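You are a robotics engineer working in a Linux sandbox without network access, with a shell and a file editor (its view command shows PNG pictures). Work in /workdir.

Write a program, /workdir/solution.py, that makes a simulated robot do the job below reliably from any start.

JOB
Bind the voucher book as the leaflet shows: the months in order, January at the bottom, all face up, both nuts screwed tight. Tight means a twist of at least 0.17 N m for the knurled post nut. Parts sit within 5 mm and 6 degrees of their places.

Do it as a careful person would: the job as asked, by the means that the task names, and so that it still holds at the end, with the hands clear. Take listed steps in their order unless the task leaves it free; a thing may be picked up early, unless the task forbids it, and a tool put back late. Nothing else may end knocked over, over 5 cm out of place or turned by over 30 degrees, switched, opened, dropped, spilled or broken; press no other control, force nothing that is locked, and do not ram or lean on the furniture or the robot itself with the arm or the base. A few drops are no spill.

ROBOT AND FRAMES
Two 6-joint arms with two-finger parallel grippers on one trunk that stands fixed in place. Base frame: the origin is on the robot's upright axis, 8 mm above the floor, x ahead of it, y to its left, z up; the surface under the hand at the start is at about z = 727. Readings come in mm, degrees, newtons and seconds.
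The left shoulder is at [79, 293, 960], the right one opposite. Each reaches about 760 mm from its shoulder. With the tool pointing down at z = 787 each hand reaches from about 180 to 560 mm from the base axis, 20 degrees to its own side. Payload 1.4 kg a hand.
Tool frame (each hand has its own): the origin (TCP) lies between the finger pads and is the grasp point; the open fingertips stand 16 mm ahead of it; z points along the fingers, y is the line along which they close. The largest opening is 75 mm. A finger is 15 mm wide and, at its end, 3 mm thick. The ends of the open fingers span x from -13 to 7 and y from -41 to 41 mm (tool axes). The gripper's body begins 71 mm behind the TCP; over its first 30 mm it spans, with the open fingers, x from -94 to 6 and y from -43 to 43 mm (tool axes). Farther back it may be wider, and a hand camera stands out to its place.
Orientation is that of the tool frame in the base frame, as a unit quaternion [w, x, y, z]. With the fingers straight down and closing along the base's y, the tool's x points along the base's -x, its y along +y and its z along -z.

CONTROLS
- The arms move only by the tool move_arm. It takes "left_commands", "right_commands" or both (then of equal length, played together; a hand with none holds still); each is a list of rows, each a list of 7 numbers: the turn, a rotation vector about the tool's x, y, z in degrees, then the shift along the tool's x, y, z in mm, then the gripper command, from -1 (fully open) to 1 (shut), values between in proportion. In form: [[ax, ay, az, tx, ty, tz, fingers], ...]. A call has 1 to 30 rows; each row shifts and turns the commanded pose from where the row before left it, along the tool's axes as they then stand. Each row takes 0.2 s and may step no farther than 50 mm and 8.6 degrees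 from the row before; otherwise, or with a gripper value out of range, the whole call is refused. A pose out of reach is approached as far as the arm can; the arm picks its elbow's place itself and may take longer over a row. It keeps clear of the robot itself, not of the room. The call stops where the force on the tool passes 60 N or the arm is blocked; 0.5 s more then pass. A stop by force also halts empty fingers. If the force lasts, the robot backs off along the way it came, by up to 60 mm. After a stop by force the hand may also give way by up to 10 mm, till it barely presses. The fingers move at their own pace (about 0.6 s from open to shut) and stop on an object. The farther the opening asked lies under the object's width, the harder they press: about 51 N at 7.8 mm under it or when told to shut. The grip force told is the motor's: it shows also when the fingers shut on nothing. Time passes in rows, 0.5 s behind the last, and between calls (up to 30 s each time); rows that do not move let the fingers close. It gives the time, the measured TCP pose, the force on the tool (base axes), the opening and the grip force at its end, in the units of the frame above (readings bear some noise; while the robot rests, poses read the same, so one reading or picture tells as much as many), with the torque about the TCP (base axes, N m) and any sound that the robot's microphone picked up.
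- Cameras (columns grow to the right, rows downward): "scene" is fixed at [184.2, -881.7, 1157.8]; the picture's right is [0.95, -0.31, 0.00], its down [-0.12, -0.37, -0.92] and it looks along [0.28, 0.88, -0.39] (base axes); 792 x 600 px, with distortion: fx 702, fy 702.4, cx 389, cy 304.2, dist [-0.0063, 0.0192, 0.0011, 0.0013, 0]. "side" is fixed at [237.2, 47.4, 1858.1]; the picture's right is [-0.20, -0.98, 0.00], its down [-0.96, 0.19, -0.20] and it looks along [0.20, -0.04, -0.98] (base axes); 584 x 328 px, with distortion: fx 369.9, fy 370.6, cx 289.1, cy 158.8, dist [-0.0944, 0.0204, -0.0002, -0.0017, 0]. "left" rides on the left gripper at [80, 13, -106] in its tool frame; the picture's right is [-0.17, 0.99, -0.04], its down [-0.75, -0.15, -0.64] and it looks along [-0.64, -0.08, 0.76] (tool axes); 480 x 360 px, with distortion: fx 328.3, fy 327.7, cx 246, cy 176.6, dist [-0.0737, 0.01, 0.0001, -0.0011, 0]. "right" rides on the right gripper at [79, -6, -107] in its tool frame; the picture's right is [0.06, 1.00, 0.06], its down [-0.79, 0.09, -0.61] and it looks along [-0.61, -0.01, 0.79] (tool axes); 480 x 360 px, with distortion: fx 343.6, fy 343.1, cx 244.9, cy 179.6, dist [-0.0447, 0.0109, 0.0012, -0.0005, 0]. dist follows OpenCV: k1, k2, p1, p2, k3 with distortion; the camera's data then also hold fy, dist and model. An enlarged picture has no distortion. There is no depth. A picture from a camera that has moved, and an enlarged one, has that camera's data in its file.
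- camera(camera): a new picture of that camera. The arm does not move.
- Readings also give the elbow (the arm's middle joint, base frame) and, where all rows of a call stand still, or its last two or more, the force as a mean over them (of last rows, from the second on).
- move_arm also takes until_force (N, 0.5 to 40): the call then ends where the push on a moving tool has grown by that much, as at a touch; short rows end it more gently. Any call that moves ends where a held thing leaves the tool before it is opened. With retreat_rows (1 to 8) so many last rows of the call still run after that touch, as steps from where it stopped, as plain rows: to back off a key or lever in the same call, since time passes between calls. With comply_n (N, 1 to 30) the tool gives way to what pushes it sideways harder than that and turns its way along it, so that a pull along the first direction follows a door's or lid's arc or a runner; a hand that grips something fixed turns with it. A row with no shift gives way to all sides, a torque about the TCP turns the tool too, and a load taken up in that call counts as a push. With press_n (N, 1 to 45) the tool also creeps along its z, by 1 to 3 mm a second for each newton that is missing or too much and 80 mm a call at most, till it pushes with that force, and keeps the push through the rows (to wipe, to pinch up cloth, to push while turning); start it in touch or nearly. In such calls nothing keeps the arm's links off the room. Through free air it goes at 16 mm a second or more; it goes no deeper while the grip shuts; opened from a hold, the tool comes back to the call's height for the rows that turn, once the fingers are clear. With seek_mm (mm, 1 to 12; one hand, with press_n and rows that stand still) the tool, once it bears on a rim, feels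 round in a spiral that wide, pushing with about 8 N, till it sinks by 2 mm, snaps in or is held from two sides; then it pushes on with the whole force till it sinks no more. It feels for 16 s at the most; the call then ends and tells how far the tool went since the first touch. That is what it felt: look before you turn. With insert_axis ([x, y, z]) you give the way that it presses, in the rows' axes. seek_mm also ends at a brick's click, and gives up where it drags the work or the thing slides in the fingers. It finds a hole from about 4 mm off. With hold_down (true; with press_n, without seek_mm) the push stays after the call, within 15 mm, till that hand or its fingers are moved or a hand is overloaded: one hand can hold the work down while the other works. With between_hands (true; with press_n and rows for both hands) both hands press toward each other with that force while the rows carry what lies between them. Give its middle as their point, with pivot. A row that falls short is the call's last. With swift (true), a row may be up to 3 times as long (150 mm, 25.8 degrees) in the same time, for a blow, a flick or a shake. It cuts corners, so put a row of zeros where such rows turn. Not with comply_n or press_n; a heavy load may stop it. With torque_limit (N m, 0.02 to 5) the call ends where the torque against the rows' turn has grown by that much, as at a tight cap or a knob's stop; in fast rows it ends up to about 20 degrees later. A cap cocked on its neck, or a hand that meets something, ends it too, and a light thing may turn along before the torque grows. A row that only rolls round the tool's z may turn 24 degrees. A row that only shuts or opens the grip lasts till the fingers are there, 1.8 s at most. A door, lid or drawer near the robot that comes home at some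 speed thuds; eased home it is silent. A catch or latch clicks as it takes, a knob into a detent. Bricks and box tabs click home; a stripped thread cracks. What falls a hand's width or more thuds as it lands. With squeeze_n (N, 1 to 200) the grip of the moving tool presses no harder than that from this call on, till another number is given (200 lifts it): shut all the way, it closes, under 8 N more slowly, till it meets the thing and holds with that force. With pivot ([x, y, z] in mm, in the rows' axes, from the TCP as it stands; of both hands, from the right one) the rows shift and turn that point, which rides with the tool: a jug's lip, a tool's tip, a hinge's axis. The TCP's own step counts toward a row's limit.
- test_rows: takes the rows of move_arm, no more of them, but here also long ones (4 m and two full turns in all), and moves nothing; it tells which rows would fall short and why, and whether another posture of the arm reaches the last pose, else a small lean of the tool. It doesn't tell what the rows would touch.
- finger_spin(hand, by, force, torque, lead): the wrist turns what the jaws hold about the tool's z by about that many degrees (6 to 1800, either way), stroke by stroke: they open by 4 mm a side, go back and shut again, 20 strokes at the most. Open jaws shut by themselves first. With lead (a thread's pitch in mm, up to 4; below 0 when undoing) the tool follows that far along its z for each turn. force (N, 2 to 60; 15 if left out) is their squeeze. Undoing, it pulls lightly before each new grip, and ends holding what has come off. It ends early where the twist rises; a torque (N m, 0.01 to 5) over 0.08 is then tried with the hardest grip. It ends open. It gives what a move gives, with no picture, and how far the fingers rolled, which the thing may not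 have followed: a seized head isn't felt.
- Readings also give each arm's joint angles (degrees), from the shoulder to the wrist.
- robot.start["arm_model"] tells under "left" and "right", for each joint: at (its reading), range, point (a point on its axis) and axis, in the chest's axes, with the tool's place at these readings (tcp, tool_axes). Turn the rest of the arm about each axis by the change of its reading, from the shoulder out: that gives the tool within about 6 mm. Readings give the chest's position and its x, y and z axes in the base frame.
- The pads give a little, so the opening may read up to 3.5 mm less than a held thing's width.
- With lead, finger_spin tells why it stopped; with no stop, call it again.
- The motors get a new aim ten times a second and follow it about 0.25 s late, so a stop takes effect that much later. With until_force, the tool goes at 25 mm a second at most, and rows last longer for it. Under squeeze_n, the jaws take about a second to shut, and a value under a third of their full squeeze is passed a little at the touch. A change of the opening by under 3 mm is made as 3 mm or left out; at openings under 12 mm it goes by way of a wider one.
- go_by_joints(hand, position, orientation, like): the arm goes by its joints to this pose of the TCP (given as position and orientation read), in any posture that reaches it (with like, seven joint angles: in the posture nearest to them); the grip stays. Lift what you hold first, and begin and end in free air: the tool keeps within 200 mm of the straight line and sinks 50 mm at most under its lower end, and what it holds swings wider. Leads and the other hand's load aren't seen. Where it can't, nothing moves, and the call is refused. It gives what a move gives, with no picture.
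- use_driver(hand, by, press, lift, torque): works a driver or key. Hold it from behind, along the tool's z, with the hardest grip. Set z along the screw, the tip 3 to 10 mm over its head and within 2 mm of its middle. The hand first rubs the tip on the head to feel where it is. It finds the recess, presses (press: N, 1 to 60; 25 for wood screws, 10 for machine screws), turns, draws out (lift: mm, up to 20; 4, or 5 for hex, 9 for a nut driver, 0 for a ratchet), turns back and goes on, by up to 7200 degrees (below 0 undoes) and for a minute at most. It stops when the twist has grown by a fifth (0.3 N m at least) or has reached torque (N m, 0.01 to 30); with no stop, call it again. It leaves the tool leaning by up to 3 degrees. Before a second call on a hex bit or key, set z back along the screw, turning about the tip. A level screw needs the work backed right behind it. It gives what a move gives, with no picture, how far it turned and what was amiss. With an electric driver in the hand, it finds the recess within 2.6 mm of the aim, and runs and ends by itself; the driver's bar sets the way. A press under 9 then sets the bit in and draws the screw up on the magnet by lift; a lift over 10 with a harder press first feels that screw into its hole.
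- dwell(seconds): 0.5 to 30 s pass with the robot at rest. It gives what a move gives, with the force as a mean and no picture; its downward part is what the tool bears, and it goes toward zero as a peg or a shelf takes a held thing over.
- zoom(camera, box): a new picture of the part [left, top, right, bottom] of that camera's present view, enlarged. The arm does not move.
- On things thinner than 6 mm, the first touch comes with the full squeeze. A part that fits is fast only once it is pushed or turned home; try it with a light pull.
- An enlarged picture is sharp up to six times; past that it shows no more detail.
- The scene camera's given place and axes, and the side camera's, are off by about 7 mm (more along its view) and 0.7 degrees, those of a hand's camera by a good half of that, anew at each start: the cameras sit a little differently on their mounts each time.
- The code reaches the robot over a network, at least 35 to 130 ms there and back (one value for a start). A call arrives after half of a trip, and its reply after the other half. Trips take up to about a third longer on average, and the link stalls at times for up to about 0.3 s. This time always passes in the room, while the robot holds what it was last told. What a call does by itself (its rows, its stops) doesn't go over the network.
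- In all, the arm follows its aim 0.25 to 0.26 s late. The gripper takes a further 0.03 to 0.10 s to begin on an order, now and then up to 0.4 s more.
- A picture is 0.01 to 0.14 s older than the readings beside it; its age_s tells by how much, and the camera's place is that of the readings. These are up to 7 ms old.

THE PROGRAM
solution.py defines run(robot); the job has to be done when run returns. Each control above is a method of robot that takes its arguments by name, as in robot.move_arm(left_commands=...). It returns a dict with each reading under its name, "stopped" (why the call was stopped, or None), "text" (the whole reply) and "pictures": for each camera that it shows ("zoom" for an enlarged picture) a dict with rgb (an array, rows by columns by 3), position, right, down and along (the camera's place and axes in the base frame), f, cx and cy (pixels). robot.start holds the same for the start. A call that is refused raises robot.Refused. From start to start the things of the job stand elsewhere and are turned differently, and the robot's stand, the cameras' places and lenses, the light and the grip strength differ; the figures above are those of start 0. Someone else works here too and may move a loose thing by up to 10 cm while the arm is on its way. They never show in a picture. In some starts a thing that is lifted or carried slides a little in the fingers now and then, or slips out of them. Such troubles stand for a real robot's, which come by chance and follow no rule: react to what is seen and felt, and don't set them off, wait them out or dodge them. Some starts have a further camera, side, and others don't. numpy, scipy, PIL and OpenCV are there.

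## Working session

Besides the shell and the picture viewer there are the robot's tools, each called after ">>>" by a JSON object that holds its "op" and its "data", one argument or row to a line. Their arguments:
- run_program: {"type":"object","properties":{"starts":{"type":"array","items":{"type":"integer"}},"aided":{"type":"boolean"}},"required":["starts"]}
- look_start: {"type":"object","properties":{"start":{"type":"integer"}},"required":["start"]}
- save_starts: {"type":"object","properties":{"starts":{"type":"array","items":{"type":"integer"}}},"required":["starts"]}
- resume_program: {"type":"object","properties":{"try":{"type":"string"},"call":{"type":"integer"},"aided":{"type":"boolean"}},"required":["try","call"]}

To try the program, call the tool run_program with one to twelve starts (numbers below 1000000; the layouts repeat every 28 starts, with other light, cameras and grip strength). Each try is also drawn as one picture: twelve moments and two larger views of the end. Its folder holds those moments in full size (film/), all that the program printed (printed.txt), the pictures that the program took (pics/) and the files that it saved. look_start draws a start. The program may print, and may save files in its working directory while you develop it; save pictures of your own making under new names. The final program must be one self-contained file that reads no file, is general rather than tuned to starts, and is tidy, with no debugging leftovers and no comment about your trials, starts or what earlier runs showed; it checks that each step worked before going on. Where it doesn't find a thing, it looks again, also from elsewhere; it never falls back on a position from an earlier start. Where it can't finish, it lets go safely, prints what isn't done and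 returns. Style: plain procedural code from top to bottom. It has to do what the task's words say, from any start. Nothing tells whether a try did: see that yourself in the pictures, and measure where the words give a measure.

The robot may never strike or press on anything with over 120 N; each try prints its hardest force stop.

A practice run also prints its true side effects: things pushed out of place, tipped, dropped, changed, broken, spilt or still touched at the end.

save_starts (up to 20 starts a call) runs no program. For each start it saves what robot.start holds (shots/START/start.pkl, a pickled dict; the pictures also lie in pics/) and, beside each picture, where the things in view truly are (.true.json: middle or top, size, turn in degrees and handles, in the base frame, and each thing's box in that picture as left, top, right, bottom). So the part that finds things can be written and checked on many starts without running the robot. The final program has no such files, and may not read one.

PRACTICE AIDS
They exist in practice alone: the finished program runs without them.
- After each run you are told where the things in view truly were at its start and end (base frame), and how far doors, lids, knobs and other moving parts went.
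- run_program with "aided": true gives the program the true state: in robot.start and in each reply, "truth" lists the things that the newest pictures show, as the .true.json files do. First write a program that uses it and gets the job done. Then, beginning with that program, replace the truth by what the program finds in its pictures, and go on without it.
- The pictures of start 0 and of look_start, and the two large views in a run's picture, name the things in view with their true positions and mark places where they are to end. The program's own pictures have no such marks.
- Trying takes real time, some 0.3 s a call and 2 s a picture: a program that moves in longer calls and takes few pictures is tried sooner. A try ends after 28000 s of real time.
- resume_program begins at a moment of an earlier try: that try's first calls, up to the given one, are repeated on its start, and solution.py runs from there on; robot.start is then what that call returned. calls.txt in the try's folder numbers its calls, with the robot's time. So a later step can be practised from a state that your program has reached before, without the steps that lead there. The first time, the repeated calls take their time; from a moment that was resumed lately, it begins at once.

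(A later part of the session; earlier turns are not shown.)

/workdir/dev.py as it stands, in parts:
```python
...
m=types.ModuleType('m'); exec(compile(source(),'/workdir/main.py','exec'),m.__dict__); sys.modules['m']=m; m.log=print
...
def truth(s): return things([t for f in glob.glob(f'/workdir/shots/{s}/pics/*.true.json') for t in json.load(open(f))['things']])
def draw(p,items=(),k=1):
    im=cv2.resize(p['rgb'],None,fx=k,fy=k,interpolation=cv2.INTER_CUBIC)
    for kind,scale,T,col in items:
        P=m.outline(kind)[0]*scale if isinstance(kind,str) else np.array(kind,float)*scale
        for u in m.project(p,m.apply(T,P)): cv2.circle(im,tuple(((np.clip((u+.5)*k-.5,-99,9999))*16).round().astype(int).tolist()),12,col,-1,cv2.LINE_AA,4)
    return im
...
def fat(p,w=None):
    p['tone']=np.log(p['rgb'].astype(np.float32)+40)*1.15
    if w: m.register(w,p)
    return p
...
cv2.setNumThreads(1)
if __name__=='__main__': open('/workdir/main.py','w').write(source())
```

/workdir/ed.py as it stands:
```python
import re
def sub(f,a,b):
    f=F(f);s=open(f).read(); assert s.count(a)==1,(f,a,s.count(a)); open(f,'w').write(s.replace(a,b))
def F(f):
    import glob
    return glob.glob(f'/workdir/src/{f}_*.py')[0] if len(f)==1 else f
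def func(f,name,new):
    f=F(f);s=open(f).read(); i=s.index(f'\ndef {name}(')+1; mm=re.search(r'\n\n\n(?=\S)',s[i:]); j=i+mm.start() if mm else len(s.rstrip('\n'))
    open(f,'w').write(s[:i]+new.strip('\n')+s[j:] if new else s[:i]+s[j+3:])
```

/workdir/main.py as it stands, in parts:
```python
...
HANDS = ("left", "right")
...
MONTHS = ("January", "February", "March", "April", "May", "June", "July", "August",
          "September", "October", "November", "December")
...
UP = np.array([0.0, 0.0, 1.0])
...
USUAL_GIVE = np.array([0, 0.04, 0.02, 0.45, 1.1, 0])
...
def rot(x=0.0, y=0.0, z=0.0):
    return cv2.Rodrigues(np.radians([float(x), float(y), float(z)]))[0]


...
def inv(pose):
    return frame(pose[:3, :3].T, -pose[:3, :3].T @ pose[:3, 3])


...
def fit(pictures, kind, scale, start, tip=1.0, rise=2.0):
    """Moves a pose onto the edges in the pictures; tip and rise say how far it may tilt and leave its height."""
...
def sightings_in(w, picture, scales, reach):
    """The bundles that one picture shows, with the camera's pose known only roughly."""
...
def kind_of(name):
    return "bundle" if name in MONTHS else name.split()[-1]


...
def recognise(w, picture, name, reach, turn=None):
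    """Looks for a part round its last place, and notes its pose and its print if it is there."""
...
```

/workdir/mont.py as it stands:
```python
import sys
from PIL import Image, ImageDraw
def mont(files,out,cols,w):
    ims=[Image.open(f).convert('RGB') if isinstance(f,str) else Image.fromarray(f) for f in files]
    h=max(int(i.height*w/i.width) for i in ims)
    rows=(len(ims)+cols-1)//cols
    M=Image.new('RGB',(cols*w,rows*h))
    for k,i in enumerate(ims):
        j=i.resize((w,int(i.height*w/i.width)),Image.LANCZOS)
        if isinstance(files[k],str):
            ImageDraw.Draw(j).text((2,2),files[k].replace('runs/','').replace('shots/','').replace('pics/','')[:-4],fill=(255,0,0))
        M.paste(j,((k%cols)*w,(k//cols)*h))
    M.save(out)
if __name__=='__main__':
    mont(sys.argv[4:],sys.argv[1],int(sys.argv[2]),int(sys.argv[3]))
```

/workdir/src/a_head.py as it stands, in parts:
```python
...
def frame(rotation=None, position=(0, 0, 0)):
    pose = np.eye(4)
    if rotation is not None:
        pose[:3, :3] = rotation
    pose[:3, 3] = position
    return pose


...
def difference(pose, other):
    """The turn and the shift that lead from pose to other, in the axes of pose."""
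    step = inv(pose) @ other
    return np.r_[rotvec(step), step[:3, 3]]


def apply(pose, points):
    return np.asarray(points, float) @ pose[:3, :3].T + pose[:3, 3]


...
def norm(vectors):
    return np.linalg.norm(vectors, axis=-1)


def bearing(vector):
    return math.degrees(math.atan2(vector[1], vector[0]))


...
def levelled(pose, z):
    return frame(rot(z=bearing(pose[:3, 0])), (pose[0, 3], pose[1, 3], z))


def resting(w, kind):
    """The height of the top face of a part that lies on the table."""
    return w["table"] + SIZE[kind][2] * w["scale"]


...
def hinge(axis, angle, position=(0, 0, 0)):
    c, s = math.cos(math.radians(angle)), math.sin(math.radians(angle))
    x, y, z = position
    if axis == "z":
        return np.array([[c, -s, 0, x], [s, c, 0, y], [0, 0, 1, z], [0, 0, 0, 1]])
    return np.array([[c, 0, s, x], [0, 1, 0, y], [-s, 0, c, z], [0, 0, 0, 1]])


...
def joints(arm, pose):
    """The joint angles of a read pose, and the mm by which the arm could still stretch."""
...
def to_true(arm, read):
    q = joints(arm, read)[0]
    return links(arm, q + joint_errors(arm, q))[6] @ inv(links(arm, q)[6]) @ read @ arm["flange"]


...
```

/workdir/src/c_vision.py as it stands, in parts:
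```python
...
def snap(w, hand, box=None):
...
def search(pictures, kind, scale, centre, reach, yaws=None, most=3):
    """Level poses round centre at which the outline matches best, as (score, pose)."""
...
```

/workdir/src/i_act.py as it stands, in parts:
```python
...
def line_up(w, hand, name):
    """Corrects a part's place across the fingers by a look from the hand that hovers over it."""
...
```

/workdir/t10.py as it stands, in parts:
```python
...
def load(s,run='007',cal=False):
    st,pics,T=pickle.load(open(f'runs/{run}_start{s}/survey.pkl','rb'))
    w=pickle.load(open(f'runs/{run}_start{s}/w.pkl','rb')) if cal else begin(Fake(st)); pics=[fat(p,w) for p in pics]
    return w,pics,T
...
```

View /workdir/v/a.jpg

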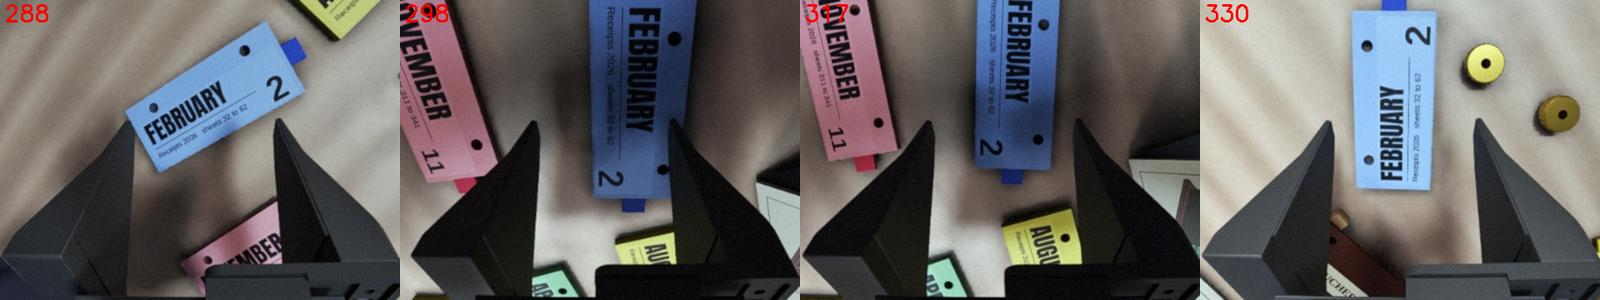

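```bash
cd /workdir && W=150 ./L 047_start14 | head -22; cat > t64.py <<'E'
from dev import *
from m import *
d='runs/047_start14'
w=pickle.load(open(f'{d}/ck286.pkl','rb'))
P={n:fat(pickle.load(open(f'{d}/p/{n}.pkl','rb')),w) for n in (288,298,317)}
recognise(w,P[288],'February',40,24);A=w['parts']['February'];print(A[:3,3],bearing(A[:3,0]))
print('tool',P[298]['tool'][:3,3])
for s,p in search([P[298]],'bundle',w['scale'],A[:3,3],24,bearing(A[:3,0])+np.arange(-9,10,3)):
    r=fit([P[298]],'bundle',w['scale'],p,1,3);print(s,r['score'],r['pose'][:3,3],bearing(r['pose'][:3,0]))
recognise(w,P[317],'February',40,24);B=w['parts']['February'];print(B[:3,3],bearing(B[:3,0]))
mont([draw(P[298],[('bundle',w['scale'],A,(255,0,0)),('bundle',w['scale'],r['pose'],(0,255,0))],2)],'v/a.jpg',1,800)
E
python t64.py
```

```text
CK 286 ('February',) 403
 #287 t=537.8 l n=6 p=[597.2, 491.1, 813.0] F=[4.3, 2.7, -2.7]  gap=74.9 grip=0.1 
SEEN February 0.98 [-0.26 0.21 -1.19 3.28 -0.65 -2.55]
STEP February carry left
 #289 t=545.5 l n=30 p=[567.9, 481.0, 836.1] F=[-3.7, -1.0, -0.5]  gap=68.9 grip=0.0 
 #290 t=548.9 l n=14 p=[623.4, 472.5, 790.3] F=[-5.9, -1.6, 1.4]  gap=68.9 grip=0.1 
 #291 t=549.6 l n=1 p=[622.2, 472.2, 768.8] F=[3.9, 0.9, 0.1]  gap=68.9 grip=0.0 
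 #292 t=550.8 l n=3 p=[629.1, 479.1, 764.8] F=[0.7, -1.0, 9.3]  gap=68.9 grip=0.0 
 #293 t=551.5 l n=1 p=[629.4, 478.2, 765.4] F=[0.0, -0.3, 8.1]  gap=68.9 grip=0.1 
 #294 t=552.3 l n=1 p=[629.5, 478.4, 766.1] F=[4.3, 0.8, 5.9]  gap=68.9 grip=0.0 
 #295 t=553.0 l n=1 p=[629.2, 478.7, 766.4] F=[4.9, 1.1, 5.0]  gap=69.0 grip=0.3 
 #296 t=553.8 l n=1 p=[628.8, 478.9, 766.7] F=[5.6, 0.6, 2.6]  gap=69.0 grip=0.2 
STRADDLE [ 7.03 6.54 11.22]
 #297 t=554.7 l n=2 p=[620.3, 474.7, 781.7] F=[0.6, 0.1, -1.7]  gap=68.9 grip=0.1 
LINE UP 0.47 1.0 [-0.39 0.2 7.07] [ 0.98 -0.2 -0. ]
 #299 t=555.7 l n=1 p=[620.5, 474.5, 785.8] F=[2.9, 0.5, -1.4]  gap=68.9 grip=0.2 
 #300 t=556.4 l n=1 p=[621.5, 472.4, 772.8] F=[-2.2, 0.4, 0.8]  gap=68.9 grip=0.1 
 #301 t=557.8 l n=4 p=[630.3, 477.5, 763.7] F=[-5.6, -2.6, 9.5]  gap=68.8 grip=0.1 
 #302 t=558.5 l n=1 p=[630.2, 477.7, 764.6] F=[-4.7, -1.0, 7.9]  gap=68.9 grip=0.0 
 #303 t=559.3 l n=1 p=[630.4, 477.1, 765.3] F=[-5.3, 0.6, 5.8]  gap=69.0 grip=0.6 
 #304 t=560.0 l n=1 p=[630.3, 477.5, 765.6] F=[3.4, 0.0, 5.3]  gap=69.0 grip=0.5 
 #305 t=560.8 l n=1 p=[630.1, 477.9, 766.1] F=[4.8, 1.0, 3.9]  gap=69.0 grip=0.4 
SEEN February 0.98 [-0.26  0.21 -1.19  3.28 -0.65 -2.55]
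[596.27 485.89 734.04] -101.64156338587479
tool [594.17 485.32 770.2 ]
0.4497632086277008 0.989173097430535 [615.53 492.4  740.91] -102.72262798617182
SEEN February 0.98 [  0.04   0.05  -2.66 -12.47   7.24   2.76]
[605.89 496.63 736.81] -104.29800851901516
```

View /workdir/v/a.jpg

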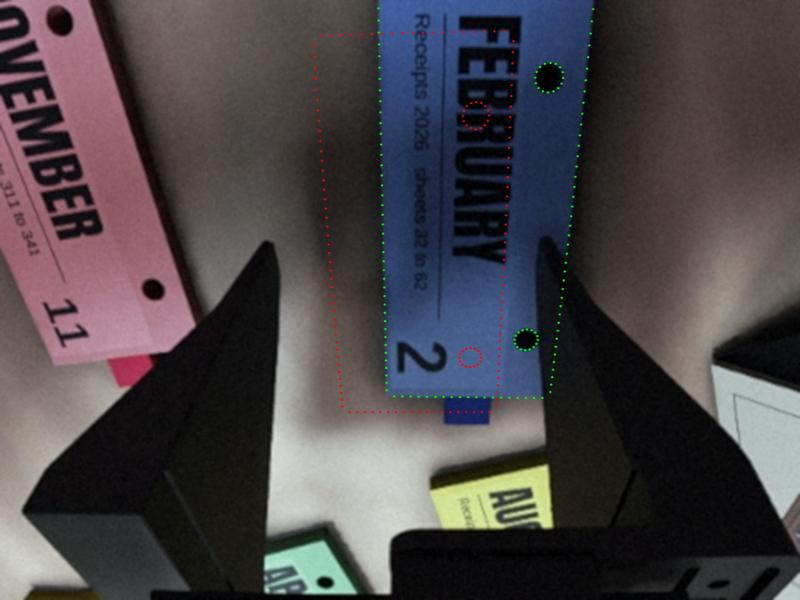

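```bash
cd /workdir && python - <<'E'
from ed import *
func('src/i_act.py','line_up','''def line_up(w, hand, name):
    """Corrects a part's pose by a look from the hand that hovers over it."""
    picture, kind, last = snap(w, hand), kind_of(name), w["parts"][name]
    for _, pose in search([picture], kind, w["scale"], last[:3, 3], 28, bearing(last[:3, 0]) + np.arange(-9, 10, 3)):
        result = fit([picture], kind, w["scale"], pose, 1, 3)
        log("LINE UP", round(result["score"], 2), round(result["seen"], 2), (result["pose"] - last)[:3, 3])
        if result["score"] > 0.75:
            w["parts"][name] = result["pose"]
            return
''')
E
./R 045_start14 343 February
```

```text
(no output)
```

>>> {"op": "resume_program", "data": {
  "try": "045_start14",
  "call": 343
}}

```text
start 14: the program ran to its end; ended at 777 s after 100 calls; force stops 0; side effects: none; picture: runs/048_start14/film.png
truly, at the start (base frame, mm): voucher book back middle [519.0, 96.0, 790.0], turned -86.0 degrees; january receipt bundle middle [582.0, -71.0, 735.0], turned -85.0 degrees; february receipt bundle middle [676.0, 498.0, 735.0], turned -76.0 degrees; march receipt bundle middle [407.0, -272.0, 735.0], turned -48.0 degrees; april receipt bundle middle [532.0, 301.0, 735.0], turned -83.0 degrees; may receipt bundle middle [712.0, -253.0, 735.0], turned -100.0 degrees; june receipt bundle middle [319.0, 451.0, 735.0], turned -108.0 degrees; july receipt bundle middle [379.0, -77.0, 735.0], turned -114.0 degrees; august receipt bundle middle [627.0, 321.0, 735.0], turned -87.0 degrees; september receipt bundle middle [422.0, 288.0, 735.0], turned -104.0 degrees; october receipt bundle middle [612.0, -277.0, 735.0], turned -82.0 degrees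; november receipt bundle middle [520.0, 516.0, 735.0], turned -95.0 degrees; december receipt bundle middle [674.0, -92.0, 735.0], turned -82.0 degrees; voucher book cover middle [607.0, 149.0, 744.0], turned 103.0 degrees; clamp bar middle [677.0, 156.0, 746.0], turned -82.0 degrees; knurled post nut middle [415.0, 109.0, 738.0], turned -73.0 degrees
truly, at the end (base frame, mm): voucher book back middle [331.0, 141.0, 790.0], turned -123.0 degrees; january receipt bundle middle [331.0, 143.0, 742.0], turned -123.0 degrees; february receipt bundle middle [333.0, 143.0, 749.0], turned -123.0 degrees; march receipt bundle middle [407.0, -272.0, 735.0], turned -48.0 degrees; april receipt bundle middle [532.0, 301.0, 735.0], turned -83.0 degrees; may receipt bundle middle [712.0, -253.0, 735.0], turned -100.0 degrees; june receipt bundle middle [319.0, 451.0, 735.0], turned -108.0 degrees; july receipt bundle middle [379.0, -77.0, 735.0], turned -114.0 degrees; august receipt bundle middle [627.0, 321.0, 735.0], turned -87.0 degrees; september receipt bundle middle [422.0, 288.0, 735.0], turned -104.0 degrees; october receipt bundle middle [612.0, -277.0, 735.0], turned -82.0 degrees; november receipt bundle middle [520.0, 516.0, 735.0], turned -95.0 degrees; december receipt bundle middle [674.0, -92.0, 735.0], turned -82.0 degrees; voucher book cover middle [607.0, 149.0, 744.0], turned 103.0 degrees; clamp bar middle [677.0, 156.0, 746.0], turned -82.0 degrees; knurled post nut middle [415.0, 109.0, 738.0], turned -73.0 degrees
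```

```bash
cd /workdir && W=150 ./S 048_start14 | head -24; ./P 048_start14 343-385 4 400
```

```text
CK 343 ('February',) 85
SEEN February 0.98 [0.05 -0.25 -0.62 -6.71 -0.96 0.31]
STEP February carry left
STRADDLE [9.32 3.09 9.27]
LINE UP 0.68 0.87 [23.92 7.14 5.21]
LINE UP 0.51 0.88 [-29.58 16.55 2.08]
STRADDLE [7.06 4.65 10. ]
GRIP February left 52.4 0.5 [7.09 3.61 10.6 ] -0.47
GRIP AGAIN 51.5 0.1
GRIP AGAIN 51.6 0.0
GRIP AGAIN 51.8 0.2
MISHAP the fingers missed February
CK 371 ('February',) 137
SEEN February 0.97 [0.21 -0.03 -1.52 -10.91 5.52 -0.74]
STEP February carry left
STRADDLE [-0.44 1.47 1.01]
GRIP February left 55.9 6.0 [-1.69 3.02 0.88] -0.66
CK 384 ('February',) 174
SEEN February 0.98 [-0.16 0.15 -3.31 -1.63 7.4 2.72]
SEEN first nut 0.87 [0. -0. -0. -49.15 -9.23 4.34]
SEEN second nut 0.84 [0. 0. -0. 7.03 -2.72 0.65]
STEP February carry left
STRADDLE [-0.03 -0.27 -1.81]
GRIP February left 55.7 4.5 [-2.03 0.68 -1.99] 0.0
```

View /workdir/v/a.jpg

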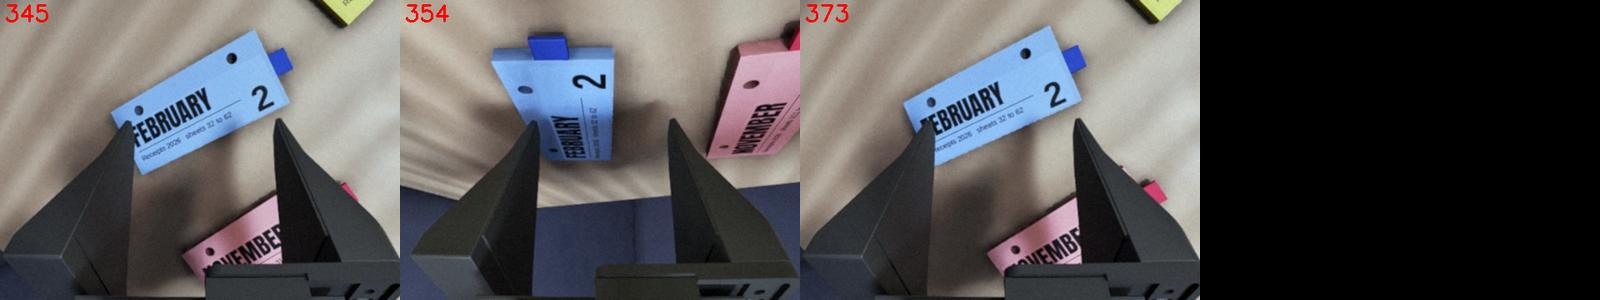

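```bash
cd /workdir && python - <<'E'
from ed import *
func('src/i_act.py','line_up','''def line_up(w, hand, name):
    """Corrects a part's pose by a look from the hand that hovers over it."""
    picture, kind, last = snap(w, hand), kind_of(name), w["parts"][name]
    yaws = bearing(last[:3, 0]) + np.arange(-9, 10, 3)
    guesses = [pose for lift in (0, 5) for _, pose in search([picture], kind, w["scale"], last[:3, 3] + lift * UP, 30, yaws)]
    best = max((fit([picture], kind, w["scale"], pose, 2, 5) for pose in guesses + [last]), key=lambda result: result["score"])
    log("LINE UP", round(best["score"], 2), round(best["seen"], 2), (best["pose"] - last)[:3, 3])
    if best["score"] > 0.62:
        w["parts"][name] = levelled(best["pose"], best["pose"][2, 3])
''')
E
cat > t64.py <<'E'
from dev import *
from m import *
ims=[]
for d,ck,a,b in (('runs/047_start14',286,288,298),('runs/048_start14',343,345,354)):
    w=pickle.load(open(f'{d}/ck{ck}.pkl','rb'))
    P={n:fat(pickle.load(open(f'{d}/p/{n}.pkl','rb')),w) for n in (a,b)}
    recognise(w,P[a],'February',40,24);print(joints(w['left'],P[a]['read']),joints(w['left'],P[b]['read']),w['parts']['February'][:3,3])
    m.snap=lambda *x:P[b]
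    line_up(w,'left','February');ims.append(draw(P[b],[('bundle',w['scale'],w['parts']['February'],(255,0,0))],2))
print({k:w['left'][k] for k in('offset','give','flange')},w['table'])
mont(ims,'v/a.jpg',2,700)
E
python t64.py
```

```text
SEEN February 0.98 [-0.26  0.21 -1.19  3.28 -0.65 -2.55]
(array([  30.9 ,   34.01,   60.98,   39.25,  -26.76, -109.18]), 71.33890585838361) (array([  9.36,  16.52,  24.68,  71.13,  14.72, 112.44]), 11.919398993484094) [596.27 485.89 734.04]
LINE UP 0.99 0.69 [19.26  6.49  6.97]
SEEN February 0.98 [ 0.05 -0.25 -0.62 -6.71 -0.96  0.31]
(array([  31.5 ,   33.76,   60.68,   39.76,  -26.21, -108.65]), 70.66859751990768) (array([ 14.3 ,  16.69,  21.35,  65.6 ,  23.39, -57.38]), 8.925205235550607) [596.   502.7  734.47]
LINE UP 0.99 0.86 [22.58  2.3   5.97]
{'offset': array([1.34, 2.39, 2.42, 2.68, 0.77, 0.42]), 'give': array([0.  , 0.15, 0.02, 0.35, 1.15, 0.  ]), 'flange': array([[ 1.  , -0.  , -0.  , -0.2 ],
       [ 0.  ,  1.  ,  0.  , -0.35],
       [ 0.  , -0.  ,  1.  , -0.2 ],
       [ 0.  ,  0.  ,  0.  ,  1.  ]])} 728.9067687500509
```

View /workdir/v/a.jpg

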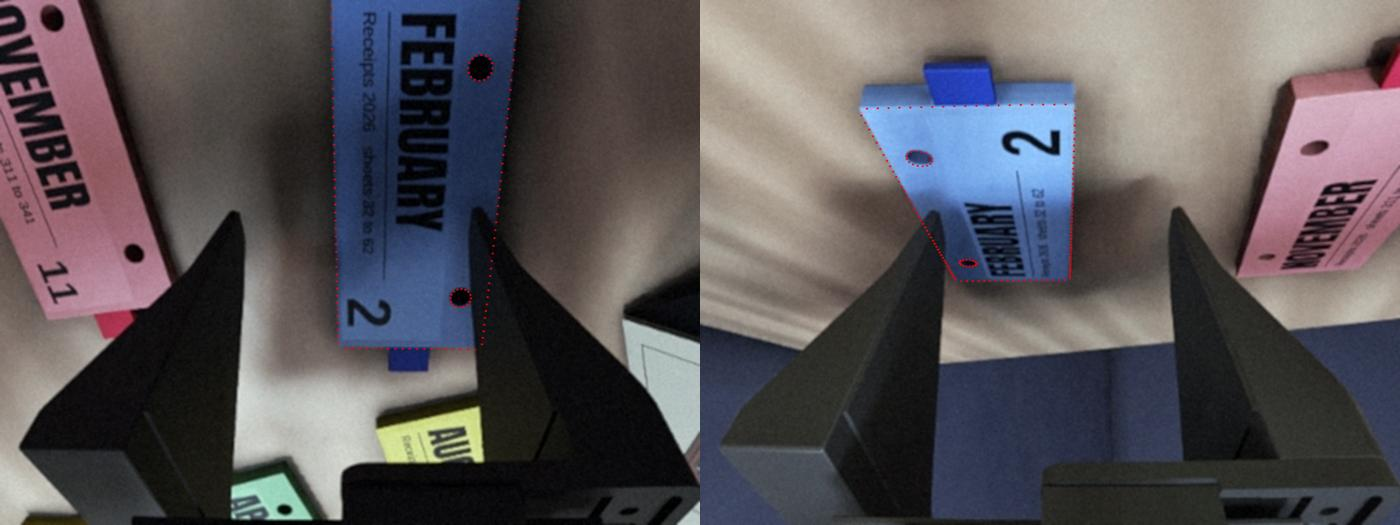

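```bash
cd /workdir && cat > t65.py <<'E'
from dev import *
from m import *
for d in sorted(glob.glob('runs/04[35]_start*')):
    ck=sorted(glob.glob(d+'/ck*.pkl'),key=lambda f:int(f.split('ck')[1][:-4]))
    if len(ck)<2: continue
    w=pickle.load(open(ck[1],'rb'))
    for h in HANDS: a=w[h];print(d[5:],h[0],a['offset'],a['give'][1:5],difference(np.eye(4),a['flange']),(a['mount']-a['given_mount'])[:3,3].round(1))
w=pickle.load(open('runs/045_start14/ck72.pkl','rb'))
T=dict(zip(MONTHS,[(582,-71,-85),(676,498,-76),(407,-272,-48),(532,301,-83),(712,-253,-100),(319,451,-108),(379,-77,-114),(627,321,-87),(422,288,-104),(612,-277,-82),(520,516,-95),(674,-92,-82)]))
for n in MONTHS: p=w['parts'][n];print(n,T[n],apply(p,(6*w['scale'],0,0))[:2]-T[n][:2],round(bearing(p[:3,0])-T[n][2],1))
E
python t65.py | sed 's/  */ /g'
```

```text
043_start1 l [-0.14 0. 0.31 1.33 2.28 -0.52] [0.02 0.02 0.49 1.19] [ 0.14 -0.07 -0.18 0.16 0.31 0.33] [-4.3 -3.9 3. ]
043_start1 r [ 0.21 0.94 1.09 -0.72 1.35 -0.7 ] [0.07 0.03 0.46 0.67] [ 0.36 0.47 -0.23 -0.7 0.4 0.29] [ 6.1 -4.1 -5.1]
043_start2 l [-0.81 0.52 -0.11 -1.08 0.68 1.07] [0.06 0.01 0.46 1.13] [-0.2 -0.23 0.22 -0.96 -0.29 -0.06] [-3.7 4.6 5.5]
043_start2 r [-0.18 2.23 1.16 -1.02 -0.42 4.27] [0.14 0.02 0.38 0.63] [ 0.38 -0.52 -0. -1.36 0.65 0.59] [ 2.7 -5.3 2.2]
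043_start4 l [-1.35 0.77 -0.14 -2.81 -0.64 -1.23] [ 0.08 -0.01 0.08 1.03] [ 0.23 0.2 -0.04 -1.59 -0.17 -0.24] [-1.6 1.4 -3.6]
043_start4 r [-1.39 1.04 0.87 -0.25 -0.92 3.25] [0.05 0.02 0.38 0.97] [-0.2 -0.15 0.15 -1.76 0.17 0.47] [0.1 0.9 3.6]
043_start5 l [ 1.71 1.06 0.95 -0.6 -1.33 0.46] [0.06 0.02 0.4 0.87] [-0.13 0.18 0.15 -1.65 -0.24 -0.07] [ 0.8 -3.1 -6.8]
043_start5 r [ 0.85 0.56 -0.03 -2.86 0.98 1.45] [0.04 0.02 0.69 0.52] [ 0.16 -0.32 0.09 -1.54 0.07 0.25] [ 0.9 2.2 -4.6]
043_start6 l [ 3.34 0.76 1.04 1.5 -3.23 -0.33] [0.08 0.03 0.46 0.65] [ 0.22 -0.13 0.06 0.59 -0.21 0.33] [ 5.2 -0.8 -0.9]
043_start6 r [ 2.29 0.89 0.73 -3.7 -0.52 -3.24] [0.06 0.02 0.33 0.83] [ 0.41 -0.19 -0.36 -0.74 0.29 0.05] [ 6.3 0.9 -4.5]
043_start8 l [ 1.64 -0.9 0.15 5.43 0.62 0.31] [0.04 0.02 1. 1.13] [-0.67 -0.26 0.23 0.64 -0.49 0.07] [ 1.8 1.7 -1. ]
043_start8 r [ 1.26 0.81 1.09 -0.43 0.85 -2.72] [0.05 0.03 0.44 0.86] [-0.05 -0.17 -0.34 -0.21 0.31 0.5 ] [11.1 1.2 -5. ]
045_start10 l [-1.71 0.05 0.11 -2.49 1.16 -2.73] [0.04 0.01 0.37 1.19] [-0.02 0.07 -0.28 -1.23 0.16 -0.24] [ 8.2 6.8 -6.3]
045_start10 r [-1.43 1.48 1.58 -1.04 1.28 -1.81] [0.08 0.03 0.61 0.94] [ 0.14 -0.46 -0.31 -0.31 0.36 -0.11] [ 4.8 -1.1 -6.3]
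045_start11 l [-1.19 0.45 0.19 -2.09 -0.74 1.28] [0.05 0.02 0.4 1.02] [-0.22 0.34 0.53 -0.62 -1.04 -0.18] [ 1.2 0.3 -0.1]
045_start11 r [-0.93 1.3 1.3 -0.03 -0.3 -3.56] [0.07 0.02 0.43 0.88] [ 0.07 -0.44 -0.41 0.23 0.35 0.37] [ 0.4 0.4 -0.2]
045_start12 l [-1.65 0.35 0.58 -2.14 0.6 -0.23] [0.04 0.01 0.06 0.86] [-0.36 -0.06 0.07 0.11 -0.21 0.37] [ 2.4 7.6 -3. ]
045_start12 r [ 0.09 0.04 0.67 0.76 -3.64 -1.77] [0.04 0.02 0.35 0.81] [ 0.09 0.42 -0.27 0.09 0.28 0.86] [ 6.3 -0.4 1.3]
045_start13 l [-1.18 -0.37 -0.15 0.81 1.4 -3.93] [0.01 0.01 0.37 0.88] [ 0.08 -0.26 -0.19 -0.84 -0.14 0.03] [-0.6 0.7 0.6]
045_start13 r [-0.94 0.49 0.67 2.03 0.57 -2.3 ] [0.05 0.02 0.58 1.03] [-0.47 0.06 -0.3 -0.49 0.26 0.42] [ 1.1 0.8 -1.5]
045_start14 l [1.34 2.39 2.42 2.68 0.77 0.42] [0.15 0.02 0.35 1.15] [-0.14 -0.22 0.19 -0.2 -0.35 -0.2 ] [ 0.4 -3.7 3.5]
045_start14 r [1.4 0.48 0.41 0.57 0.74 1.03] [0.04 0.02 0.36 0.89] [ 0.23 0.09 -0.04 -0.52 0.31 0.46] [-0.7 2.6 6.2]
045_start15 l [-0.87 0.31 0.64 -3.02 0.63 -1.77] [0.03 0.02 0.36 0.43] [ 0.7 0.22 -0.35 -1.39 0.45 0.48] [-2. 0.3 1.7]
045_start15 r [-0.85 -0.19 0.2 -1.09 0.22 -0.93] [0.03 0.01 0.32 0.87] [ 0.37 -0.03 -0.16 -1.23 0.17 0.14] [ 2.6 1.8 -6.6]
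045_start16 l [ 1.6 -0.13 0.48 3.14 -0.31 1.14] [0.04 0.02 0.83 0.78] [-0.14 -0.42 0.2 -0.12 -0.23 1.11] [-0. -2.5 -0.2]
045_start16 r [ 2.44 1.3 0.89 -1.45 -2.08 -1.38] [0.11 0.02 0.06 0.28] [-0.3 -0.57 -0.12 -0.34 0.01 0.49] [ 2.8 -3.5 -7.1]
045_start17 l [ 0.44 1.3 0.71 2.19 -1.27 -1.01] [0.09 0.02 0.48 0.95] [-0.04 -0.12 0.04 -0.92 -0.3 0.08] [ 2.5 2.1 -4. ]
045_start17 r [-0.19 1.98 1.62 1.11 1.58 -1.05] [0.1 0.02 0.49 1.13] [ 0.06 -0.34 -0.12 -0.41 0.06 0.04] [ 2.2 0. -0.9]
045_start19 l [ 0.56 2.31 1.59 -1.44 0.75 -2.27] [0.14 0.02 0.13 0.51] [ 0.19 -0.1 -0.11 -0.61 -0.16 0.29] [2.5 1.5 1.4]
045_start19 r [ 1.05 1.15 0.96 -3.3 -0.92 -0.19] [0.07 0.02 0.36 0.62] [-0.2 -0.02 -0.22 -0.47 0.49 0.31] [ 4.8 1.1 -9.7]
045_start9 l [ 0.75 0.46 0.4 -0.95 1.6 -2.88] [0.04 0.02 0.31 1.04] [ 0.13 -0.27 0.01 -0.46 -0.54 0.3 ] [-1.9 3.4 2.6]
045_start9 r [ 2.07 0.39 0.01 -3.59 -1.34 -4.38] [0.03 0.02 0.34 0.77] [-0.19 -0.3 -0.07 -0.44 -0.44 0.84] [ 2.1 2.6 -5. ]
January (582, -71, -85) [-12.59 11.87] 1.0
February (676, 498, -76) [-25.76 12.17] 0.8
March (407, -272, -48) [-3.94 7.31] 1.3
April (532, 301, -83) [-23.36 10.56] 2.1
May (712, -253, -100) [-11.11 12.77] 1.3
June (319, 451, -108) [-33.85 7.12] 0.7
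July (379, -77, -114) [-13.19 6.55] 1.8
August (627, 321, -87) [-26.33 12.2 ] 0.6
September (422, 288, -104) [-28.86 8.46] 1.5
October (612, -277, -82) [-3.76 11.26] 1.7
November (520, 516, -95) [-34.4 8.24] 1.2
December (674, -92, -82) [-8.58 14.51] 1.2
```

```bash
cd /workdir && ls shots; cat > t66.py <<'E'
from dev import *
from m import *
os.makedirs('sg',exist_ok=True)
ds=sorted(glob.glob('runs/04[35]_start*'))+['runs/042_start0','runs/042_start3']
for d in ds[int(sys.argv[1])::2]:
    ck=sorted(glob.glob(d+'/ck*.pkl'),key=lambda f:int(f.split('ck')[1][:-4]))
    if len(ck)<2: continue
    w=pickle.load(open(ck[1],'rb'));n=int(ck[1].split('ck')[1][:-4]);s=int(d.split('start')[1])
    pics=[fat(pickle.load(open(f'{d}/p/{k}.pkl','rb')),w) for k in range(n+1) if os.path.exists(f'{d}/p/{k}.pkl')]
    S=[x for p in pics for x in sightings_in(w,p,[w['scale']],210)]
    for x in S: x['picture']={k:v for k,v in x['picture'].items() if k not in('rgb','tone','free')}
    for h in HANDS: del w[h]['lens']
    pickle.dump((w,S),open(f'sg/{s}.pkl','wb'));print(s,len(S),flush=True)
E
python t66.py 0 & python t66.py 1; wait
```

```text
0
1
10
11
12
13
14
15
16
17
18
19
2
3
4
5
6
7
8
9
4 76
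1 63
6 57
2 52
5 44
11 69
8 67
13 68
15 51
10 66
17 48
12 58
9 61
14 51
3 61
16 58
19 66
0 54
```

```bash
cd /workdir && cat > t67.py <<'E'
from dev import *
from m import *
import copy
def cal(s,fixed=False,extra={},prior=None,loss=('soft_l1','cauchy'),verbose=False):
    w,S=pickle.load(open(f'sg/{s}.pkl','rb'));T=truth(s)
    names=[min(MONTHS,key=lambda n:norm((x['picture']['camera']@frame(None,x['view'][:3,3]*w['scale']))[:3,3]-w['parts'][n][:3,3])) for x in S]
    keep=[n in T for n in names];S=[x for x,k in zip(S,keep) if k];names=[n for n in names if n in T]
    U=sorted(set(names));own=[U.index(n) for n in names];tr=np.array([np.r_[T[n][:2,3],bearing(T[n][:3,0])] for n in U])
    base=prior or [1.0,0.7,0.7,2,2,2]+[.03,.03,.25,.4]+[.6]*3+[.8]*3
    ex=[extra.get('depth',1e-6)]+[extra.get('base',1e-6)]*3+[extra.get('tilt',1e-6)]*2+[extra.get('size',1e-6)]
    spread=np.array((base+ex)*2+[15,.08]);N=23;cams={}
    hi=np.array([HANDS.index(x['picture']['hand']) for x in S]);V=np.array([x['view'] for x in S]);Wt=np.array([x['weights'] for x in S])
    def mis(x):
        P=x[:2*N].reshape(2,N);C=np.zeros((len(S),4,4))
        for k,h in enumerate(HANDS):
            p=P[k];w[h].update(offset=p[:6],give=USUAL_GIVE+np.r_[0,p[6:10],0],flange=frame(rot(*p[10:13]),p[13:16]))
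            key=(k,p[:16].tobytes())
            if key not in cams: cams[key]=np.array([to_true(w[h],y['picture']['read'])@w[h]['mount'] for y in S if y['picture']['hand']==h])
            B=frame(None,w[h]['base'])@frame(rot(p[20],p[21]),p[17:20])@frame(None,-w[h]['base'])
            C[hi==k]=B@cams[key]
        w['table'],w['scale']=T['table']+x[2*N],T['scale']+x[2*N+1]
        v=V.copy();v[:,:3,3]*=w['scale']*(1+P[hi,22])[:,None];v[:,2,3]*=1+P[hi,16]
        sp=x[2*N+2:].reshape(-1,3)
        pl=np.array([inv(hinge('z',a,(px,py,resting(w,'bundle')))) for px,py,a in tr+sp])
        off=pl[own]@C@v;e=np.c_[Rotation.from_matrix(off[:,:3,:3]).as_rotvec(degrees=True),off[:,:3,3]/w['scale']]
        mis.e=e
        return np.r_[(Wt@e[...,None]).ravel(),x[:2*N+2]/spread,fixed*np.r_[sp.ravel(),x[2*N]]/0.4]
    x=np.zeros(2*N+2+tr.size)
    for l in loss:
        r=least_squares(mis,x,loss=l,f_scale=3,x_scale=np.r_[spread,np.full(tr.size,5)],max_nfev=25);x=r.x
    mis(x)
    return dict(cost=r.cost,P=x[:2*N].reshape(2,N),table=x[2*N],scale=x[2*N+1],spots=x[2*N+2:].reshape(-1,3),e=mis.e,S=S,w=w,hi=hi)
if __name__=='__main__':
  for s in (14,19,6,10,2):
    for fixed,extra in ((False,{}),(True,{}),(True,dict(depth=.02,base=4,tilt=.5,size=.02)),(False,dict(depth=.02,base=4,tilt=.5,size=.02))):
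        r=cal(s,fixed,extra);print(s,fixed,list(extra),'cost',round(r['cost']),'table',round(r['table'],1),'scale%',round(100*r['scale'],2),'spots',np.sqrt((r['spots']**2).mean(0)),'res',r['e'].std(0))
        for p in r['P']: print('    ',p[:6],p[6:10],p[10:16],*([100*p[16:17],p[17:22],100*p[22:]] if extra else []))
E
time python t67.py | sed 's/  */ /g'
```

```text
14 False [] cost 260 table -1.4 scale% 0.41 spots [21.65 9.86 1.21] res [ 1.19 0.69 0.81 22.53 8.34 2.21]
 [1.26 2.62 2.49 2.47 0.74 0.45] [ 0.14 0. -0.16 0.15] [-0.16 -0.3 0.13 0.02 -0.22 -0.29]
 [1.38 0.53 0.47 0.57 0.75 1.04] [-0. -0. -0.03 -0.19] [ 0.23 0.07 -0.04 -0.63 0.31 0.44]
14 True [] cost 534 table -0.4 scale% 0.73 spots [3.03 1.89 0.28] res [ 1.18 0.77 0.84 22.84 9.17 2.07]
 [ 0.25 -2.26 -3.33 3.71 0.2 0.84] [ 0.01 -0.02 -0.24 -0.21] [-0.62 0.02 -0.04 -0.46 0.28 0.47]
 [ 0.06 -0.12 -0.78 1.34 0.63 1.2 ] [-0.01 -0.02 -0.19 -0.26] [ 0.15 -0.02 -0.1 -0.34 0.49 0.71]
14 True ['depth', 'base', 'tilt', 'size'] cost 211 table -0.1 scale% 558.34 spots [0.06 0.02 0.28] res [1.16 0.64 0.83 3.27 1.29 0.3 ]
 [ 0.1 -0.3 -0.08 3.62 0.21 0.65] [ 0.01 0. 0.08 -0.03] [-0.16 -0.24 -0.05 -0.26 0.26 -0.18] [0.76] [16.54 1.19 38.52 0.3 -0.87] [-85.56]
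 [-0.01 0.04 0.02 1.03 0.8 0.64] [-0.02 -0. -0.06 -0.08] [ 0.1 0.1 0.09 -0.11 -0.08 -0.01] [0.91] [ 6.23 1.22 47.66 -0.01 -0.12] [-85.4]
14 False ['depth', 'base', 'tilt', 'size'] cost 174 table -42.5 scale% 533.3 spots [14.89 2.85 0.64] res [1.15 0.64 0.82 3.39 1.25 0.32]
 [ 0.26 -0.36 0.43 3.09 0.36 0.32] [ 0.01 0. -0.01 -0.04] [-0.02 -0.22 -0.07 0.02 0.24 0.03] [0.49] [ 1.3 1.39 0.27 0.32 -0.76] [-84.85]
 [0.6 0.19 0.03 1.02 0.88 0.61] [-0.01 -0. -0.04 -0.05] [ 0.08 0.06 0.14 -0.17 -0.19 -0.08] [0.39] [-1.3 -1.38 1.35 -0.1 0.01] [-84.87]
19 False [] cost 563 table -3.1 scale% 0.1 spots [5.71 3.08 0.99] res [ 1.07 0.7 28.98 29.58 5.66 4.43]
 [ 0.56 2.39 1.61 -1.42 0.74 -2.28] [ 0.11 -0. -0.33 -0.6 ] [ 0.19 -0.1 -0.11 -0.66 -0.17 0.26]
 [ 1.07 1.24 0.95 -3.21 -0.94 -0.16] [ 0.03 -0. -0.1 -0.51] [-0.2 -0.02 -0.23 -0.5 0.52 0.31]
19 True [] cost 699 table -0.2 scale% 0.28 spots [3.45 0.88 0.51] res [ 1.08 0.71 28.98 29.44 5.72 4.52]
 [ 0.17 2.46 0.97 -0.71 0.78 -2.27] [ 0.11 -0.01 -0.53 -0.6 ] [ 0.16 -0.14 -0.09 -0.48 -0.21 0.04]
 [ 0.8 2.47 1.52 -2.73 -0.8 0.14] [ 0.07 0. -0.33 -0.64] [-0.16 -0.06 -0.29 -0.52 0.74 0.11]
19 True ['depth', 'base', 'tilt', 'size'] cost 424 table -0.1 scale% 610.02 spots [0.09 0.03 0.28] res [ 1.07 0.69 28.95 4.11 0.8 0.69]
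 [-0.16 0.12 -0.41 0.1 0.43 -2.16] [ 0. -0. -0.04 -0.04] [ 0.15 0.02 -0.16 -0.1 -0.04 -0.07] [0.11] [ 0.94 3.77 44.89 0.27 -1.14] [-86.4]
 [ 0.43 0.96 -0.2 -1.35 -0.59 -0.19] [-0.02 -0. -0.08 -0.03] [-0.38 -0. 0.06 -0.02 -0.17 -0.03] [-0.06] [-4.58 1.54 43.03 0.02 -0.75] [-86.38]
19 False ['depth', 'base', 'tilt', 'size'] cost 390 table -36.9 scale% 491.71 spots [5.78 1.71 0.55] res [ 1.07 0.69 28.95 4.85 0.92 0.78]
 [ 0.24 -0.04 -0.06 -0.39 0.52 -2.11] [ 0. -0. -0.03 -0.1 ] [ 0.17 0.03 -0.19 -0.08 0.04 0.02] [0.56] [ 1.26 -0.19 1.45 0.2 -1.17] [-83.69]
 [ 0.57 0.35 -0.06 -2.27 -0.56 -0.41] [-0. -0. -0. -0.04] [-0.33 -0.05 -0.03 0.06 -0.02 0.04] [0.16] [-1.22 0.17 0.15 0.07 -0.7 ] [-83.77]
6 False [] cost 101 table -3.3 scale% -0.29 spots [11.22 11.89 2.17] res [0.52 0.45 0.22 0.89 0.64 1.34]
 [ 3.34 0.75 1.02 1.51 -3.22 -0.34] [ 0.04 0.01 0.01 -0.45] [ 0.22 -0.14 0.06 0.62 -0.2 0.34]
 [ 2.29 0.9 0.73 -3.7 -0.52 -3.24] [ 0.02 0. -0.12 -0.27] [ 0.41 -0.19 -0.36 -0.75 0.29 0.05]
6 True [] cost 353 table -0.5 scale% 0.4 spots [3.75 1.02 0.59] res [0.59 0.44 0.23 2.32 1.09 1.48]
 [ 2. -1.17 -2.18 3.36 -3.22 0.08] [-0.02 -0.03 -0.44 -1.45] [ 0.11 -0.01 -0.09 -0.05 0.23 1.72]
 [ 1.03 3.05 2.06 -3.4 -0.47 -2.98] [ 0.09 0.01 -0.25 -0.08] [ 0.33 -0.25 -0.3 -0.19 0.18 -1. ]
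6 True ['depth', 'base', 'tilt', 'size'] cost 145 table -0.1 scale% 2.61 spots [1.82 0.36 0.29] res [0.53 0.42 0.23 1.04 0.89 0.9 ]
 [ 1.24 -0.6 0.27 1.83 -3.4 -0.13] [-0.01 0. -0.01 -0.22] [ 0.29 0.14 -0.16 0.3 0.35 0.26] [0.3] [ 7.37 5.86 3. 0.25 -0.84] [-2.17]
 [ 0.27 0.05 0.9 -4.03 -0.39 -3.14] [-0.01 0. -0.19 -0.1 ] [ 0.39 -0.2 -0.31 -0.12 0.19 -0.01] [-0.05] [-12.21 4.93 4.88 -0.03 -0.6 ] [-2.25]
6 False ['depth', 'base', 'tilt', 'size'] cost 66 table -3.4 scale% 1.16 spots [7.08 4.59 1.22] res [0.53 0.42 0.22 0.84 0.54 0.86]
 [ 2.37 -0.44 0.64 1.55 -3.39 -0.24] [ 0. 0. 0.07 -0.18] [ 0.27 0.09 -0.05 0.19 0.07 0.3 ] [0.18] [ 4.6 0.65 -0.91 0.17 -0.82] [-1.31]
 [ 1.42 -0. 0.53 -3.83 -0.42 -3.18] [-0. 0. -0.09 -0.05] [ 0.4 -0.19 -0.34 0.06 0.24 0.12] [0.37] [-4.6 -0.65 1.16 0.01 -0.57] [-1.18]
10 False [] cost 379 table -2.7 scale% 0.18 spots [ 7.21 15.8 1.43] res [ 1.34 1.15 0.68 21.47 4.6 4.22]
 [-1.77 0.03 0.08 -2.47 1.17 -2.77] [-0. -0.01 -0.08 0.05] [-0.03 0.11 -0.26 -1.46 0.11 -0.34]
 [-1.47 1.6 1.56 -0.95 1.24 -1.76] [ 0.05 0. 0.1 -0.24] [ 0.18 -0.46 -0.36 -0.38 0.48 -0.06]
10 True [] cost 669 table -0.5 scale% 0.93 spots [2.16 4.57 0.27] res [ 1.38 1.18 0.66 20.91 4.64 4.07]
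 [-0.58 2.12 0.95 -1.77 1.27 -2.79] [ 0.09 -0. -0.5 0.21] [ 0.04 -0.07 -0.3 -0.32 0.19 -0.97]
 [-0.05 0.76 -0.04 0.27 1.23 -1.86] [ 0.01 -0.02 -0.69 -0.76] [ 0.14 -0.45 -0.29 -0.43 0.3 0.16]
10 True ['depth', 'base', 'tilt', 'size'] cost 277 table -0.1 scale% 465.0 spots [0.09 0.05 0.27] res [1.35 1.07 0.64 3.78 0.99 0.73]
 [-0.56 0.6 -0.41 -1.69 1.01 -2.88] [-0.02 -0.01 -0.19 -0.04] [ 0.03 0.01 -0.27 0.03 0.12 0.03] [0.15] [-6.96 7.07 40.64 0.1 0.52] [-82.22]
 [ 0.06 -0.09 -0.07 0.55 1.29 -2.04] [-0.01 -0.01 -0.26 -0.04] [-0.14 -0.29 -0.05 -0.15 -0.26 0.03] [0.76] [ 1.63 -0.3 38.92 0.05 -0.79] [-82.35]
10 False ['depth', 'base', 'tilt', 'size'] cost 238 table -39.7 scale% 475.44 spots [4.38 8.72 0.73] res [1.35 1.07 0.64 3.71 0.83 0.73]
 [-0.95 0.43 -0.24 -2.03 1.11 -2.56] [-0.01 -0. -0.04 -0.04] [-0.03 -0.06 -0.31 -0.1 0.25 -0.06] [0.33] [-2.32 1.25 0.63 -0.08 0.43] [-82.75]
 [-0.63 -0.38 0.13 -0.13 1.35 -2.13] [ 0. -0. -0.09 -0.09] [-0.13 -0.32 -0.02 -0.21 -0.36 -0.02] [0.5] [ 2.32 -1.25 0.97 -0.02 -0.73] [-82.83]
2 False [] cost 341 table -0.9 scale% 0.15 spots [5.12 6.04 0.49] res [ 1.22 0.99 23.92 21.71 10.67 2.09]
 [-0.75 0.7 -0.04 -1.32 0.53 1.11] [ 0.03 -0. 0.04 0.05] [-0.26 0.04 0.26 -1.3 -0.38 -0.36]
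 [-0.3 2.2 1.09 -0.96 -0.44 4.23] [ 0.09 -0. -0.09 -0.46] [ 0.38 -0.52 0.01 -1.2 0.62 0.56]
2 True [] cost 451 table -0.2 scale% 0.36 spots [2.32 0.79 0.29] res [ 1.21 0.99 23.94 21.99 10.89 2.24]
 [ 0.02 0.93 0.02 -1.26 0.56 1.35] [ 0.04 -0. 0.28 0.35] [-0.2 -0. 0.2 -0.58 -0.2 -1.02]
 [ 0.11 0.63 -0.46 -0.47 -0.34 4.21] [ 0.03 -0.02 -0.15 -0.99] [ 0.49 -0.52 -0.03 -1.27 0.71 1.14]
2 True ['depth', 'base', 'tilt', 'size'] cost 302 table -0.1 scale% 496.49 spots [0.1 0.04 0.26] res [ 1.15 0.93 23.92 3.71 1.92 0.29]
 [ 0.29 0.36 -0.75 -0.33 0.03 1.64] [ 0. -0.01 0.06 0.13] [-0.58 -0.08 0.24 -0.53 -0.23 -0.35] [0.04] [-1.87 -0.04 35.61 0.11 -0.28] [-83.29]
 [ 0.06 0.24 -0.41 -0.02 0.22 3.96] [-0. -0. 0.02 0.07] [ 0.32 -0.33 0.26 -0.17 -0.01 -0.14] [0.66] [ 0.92 0.24 35.07 -0.42 -0.92] [-83.35]
2 False ['depth', 'base', 'tilt', 'size'] cost 267 table -36.0 scale% 465.13 spots [3.45 2.93 0.3 ] res [ 1.17 0.92 23.91 3.82 1.85 0.32]
 [-0.21 0.3 -0.27 -0.69 0.07 1.18] [-0. -0. -0.02 0.1 ] [-0.45 -0.07 0.21 -0.24 -0.25 -0.13] [0.58] [-0.26 0.17 1.43 0.22 -0.37] [-82.29]
 [ 0.04 0.11 0.06 -0.52 0.18 3.84] [-0. 0. 0. 0.05] [ 0.33 -0.36 0.29 -0.09 -0.09 -0.02] [0.9] [ 0.26 -0.17 0.16 -0.33 -0.98] [-82.42]
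real	2m25.801s
user	2m23.524s
sys	0m0.110s
```

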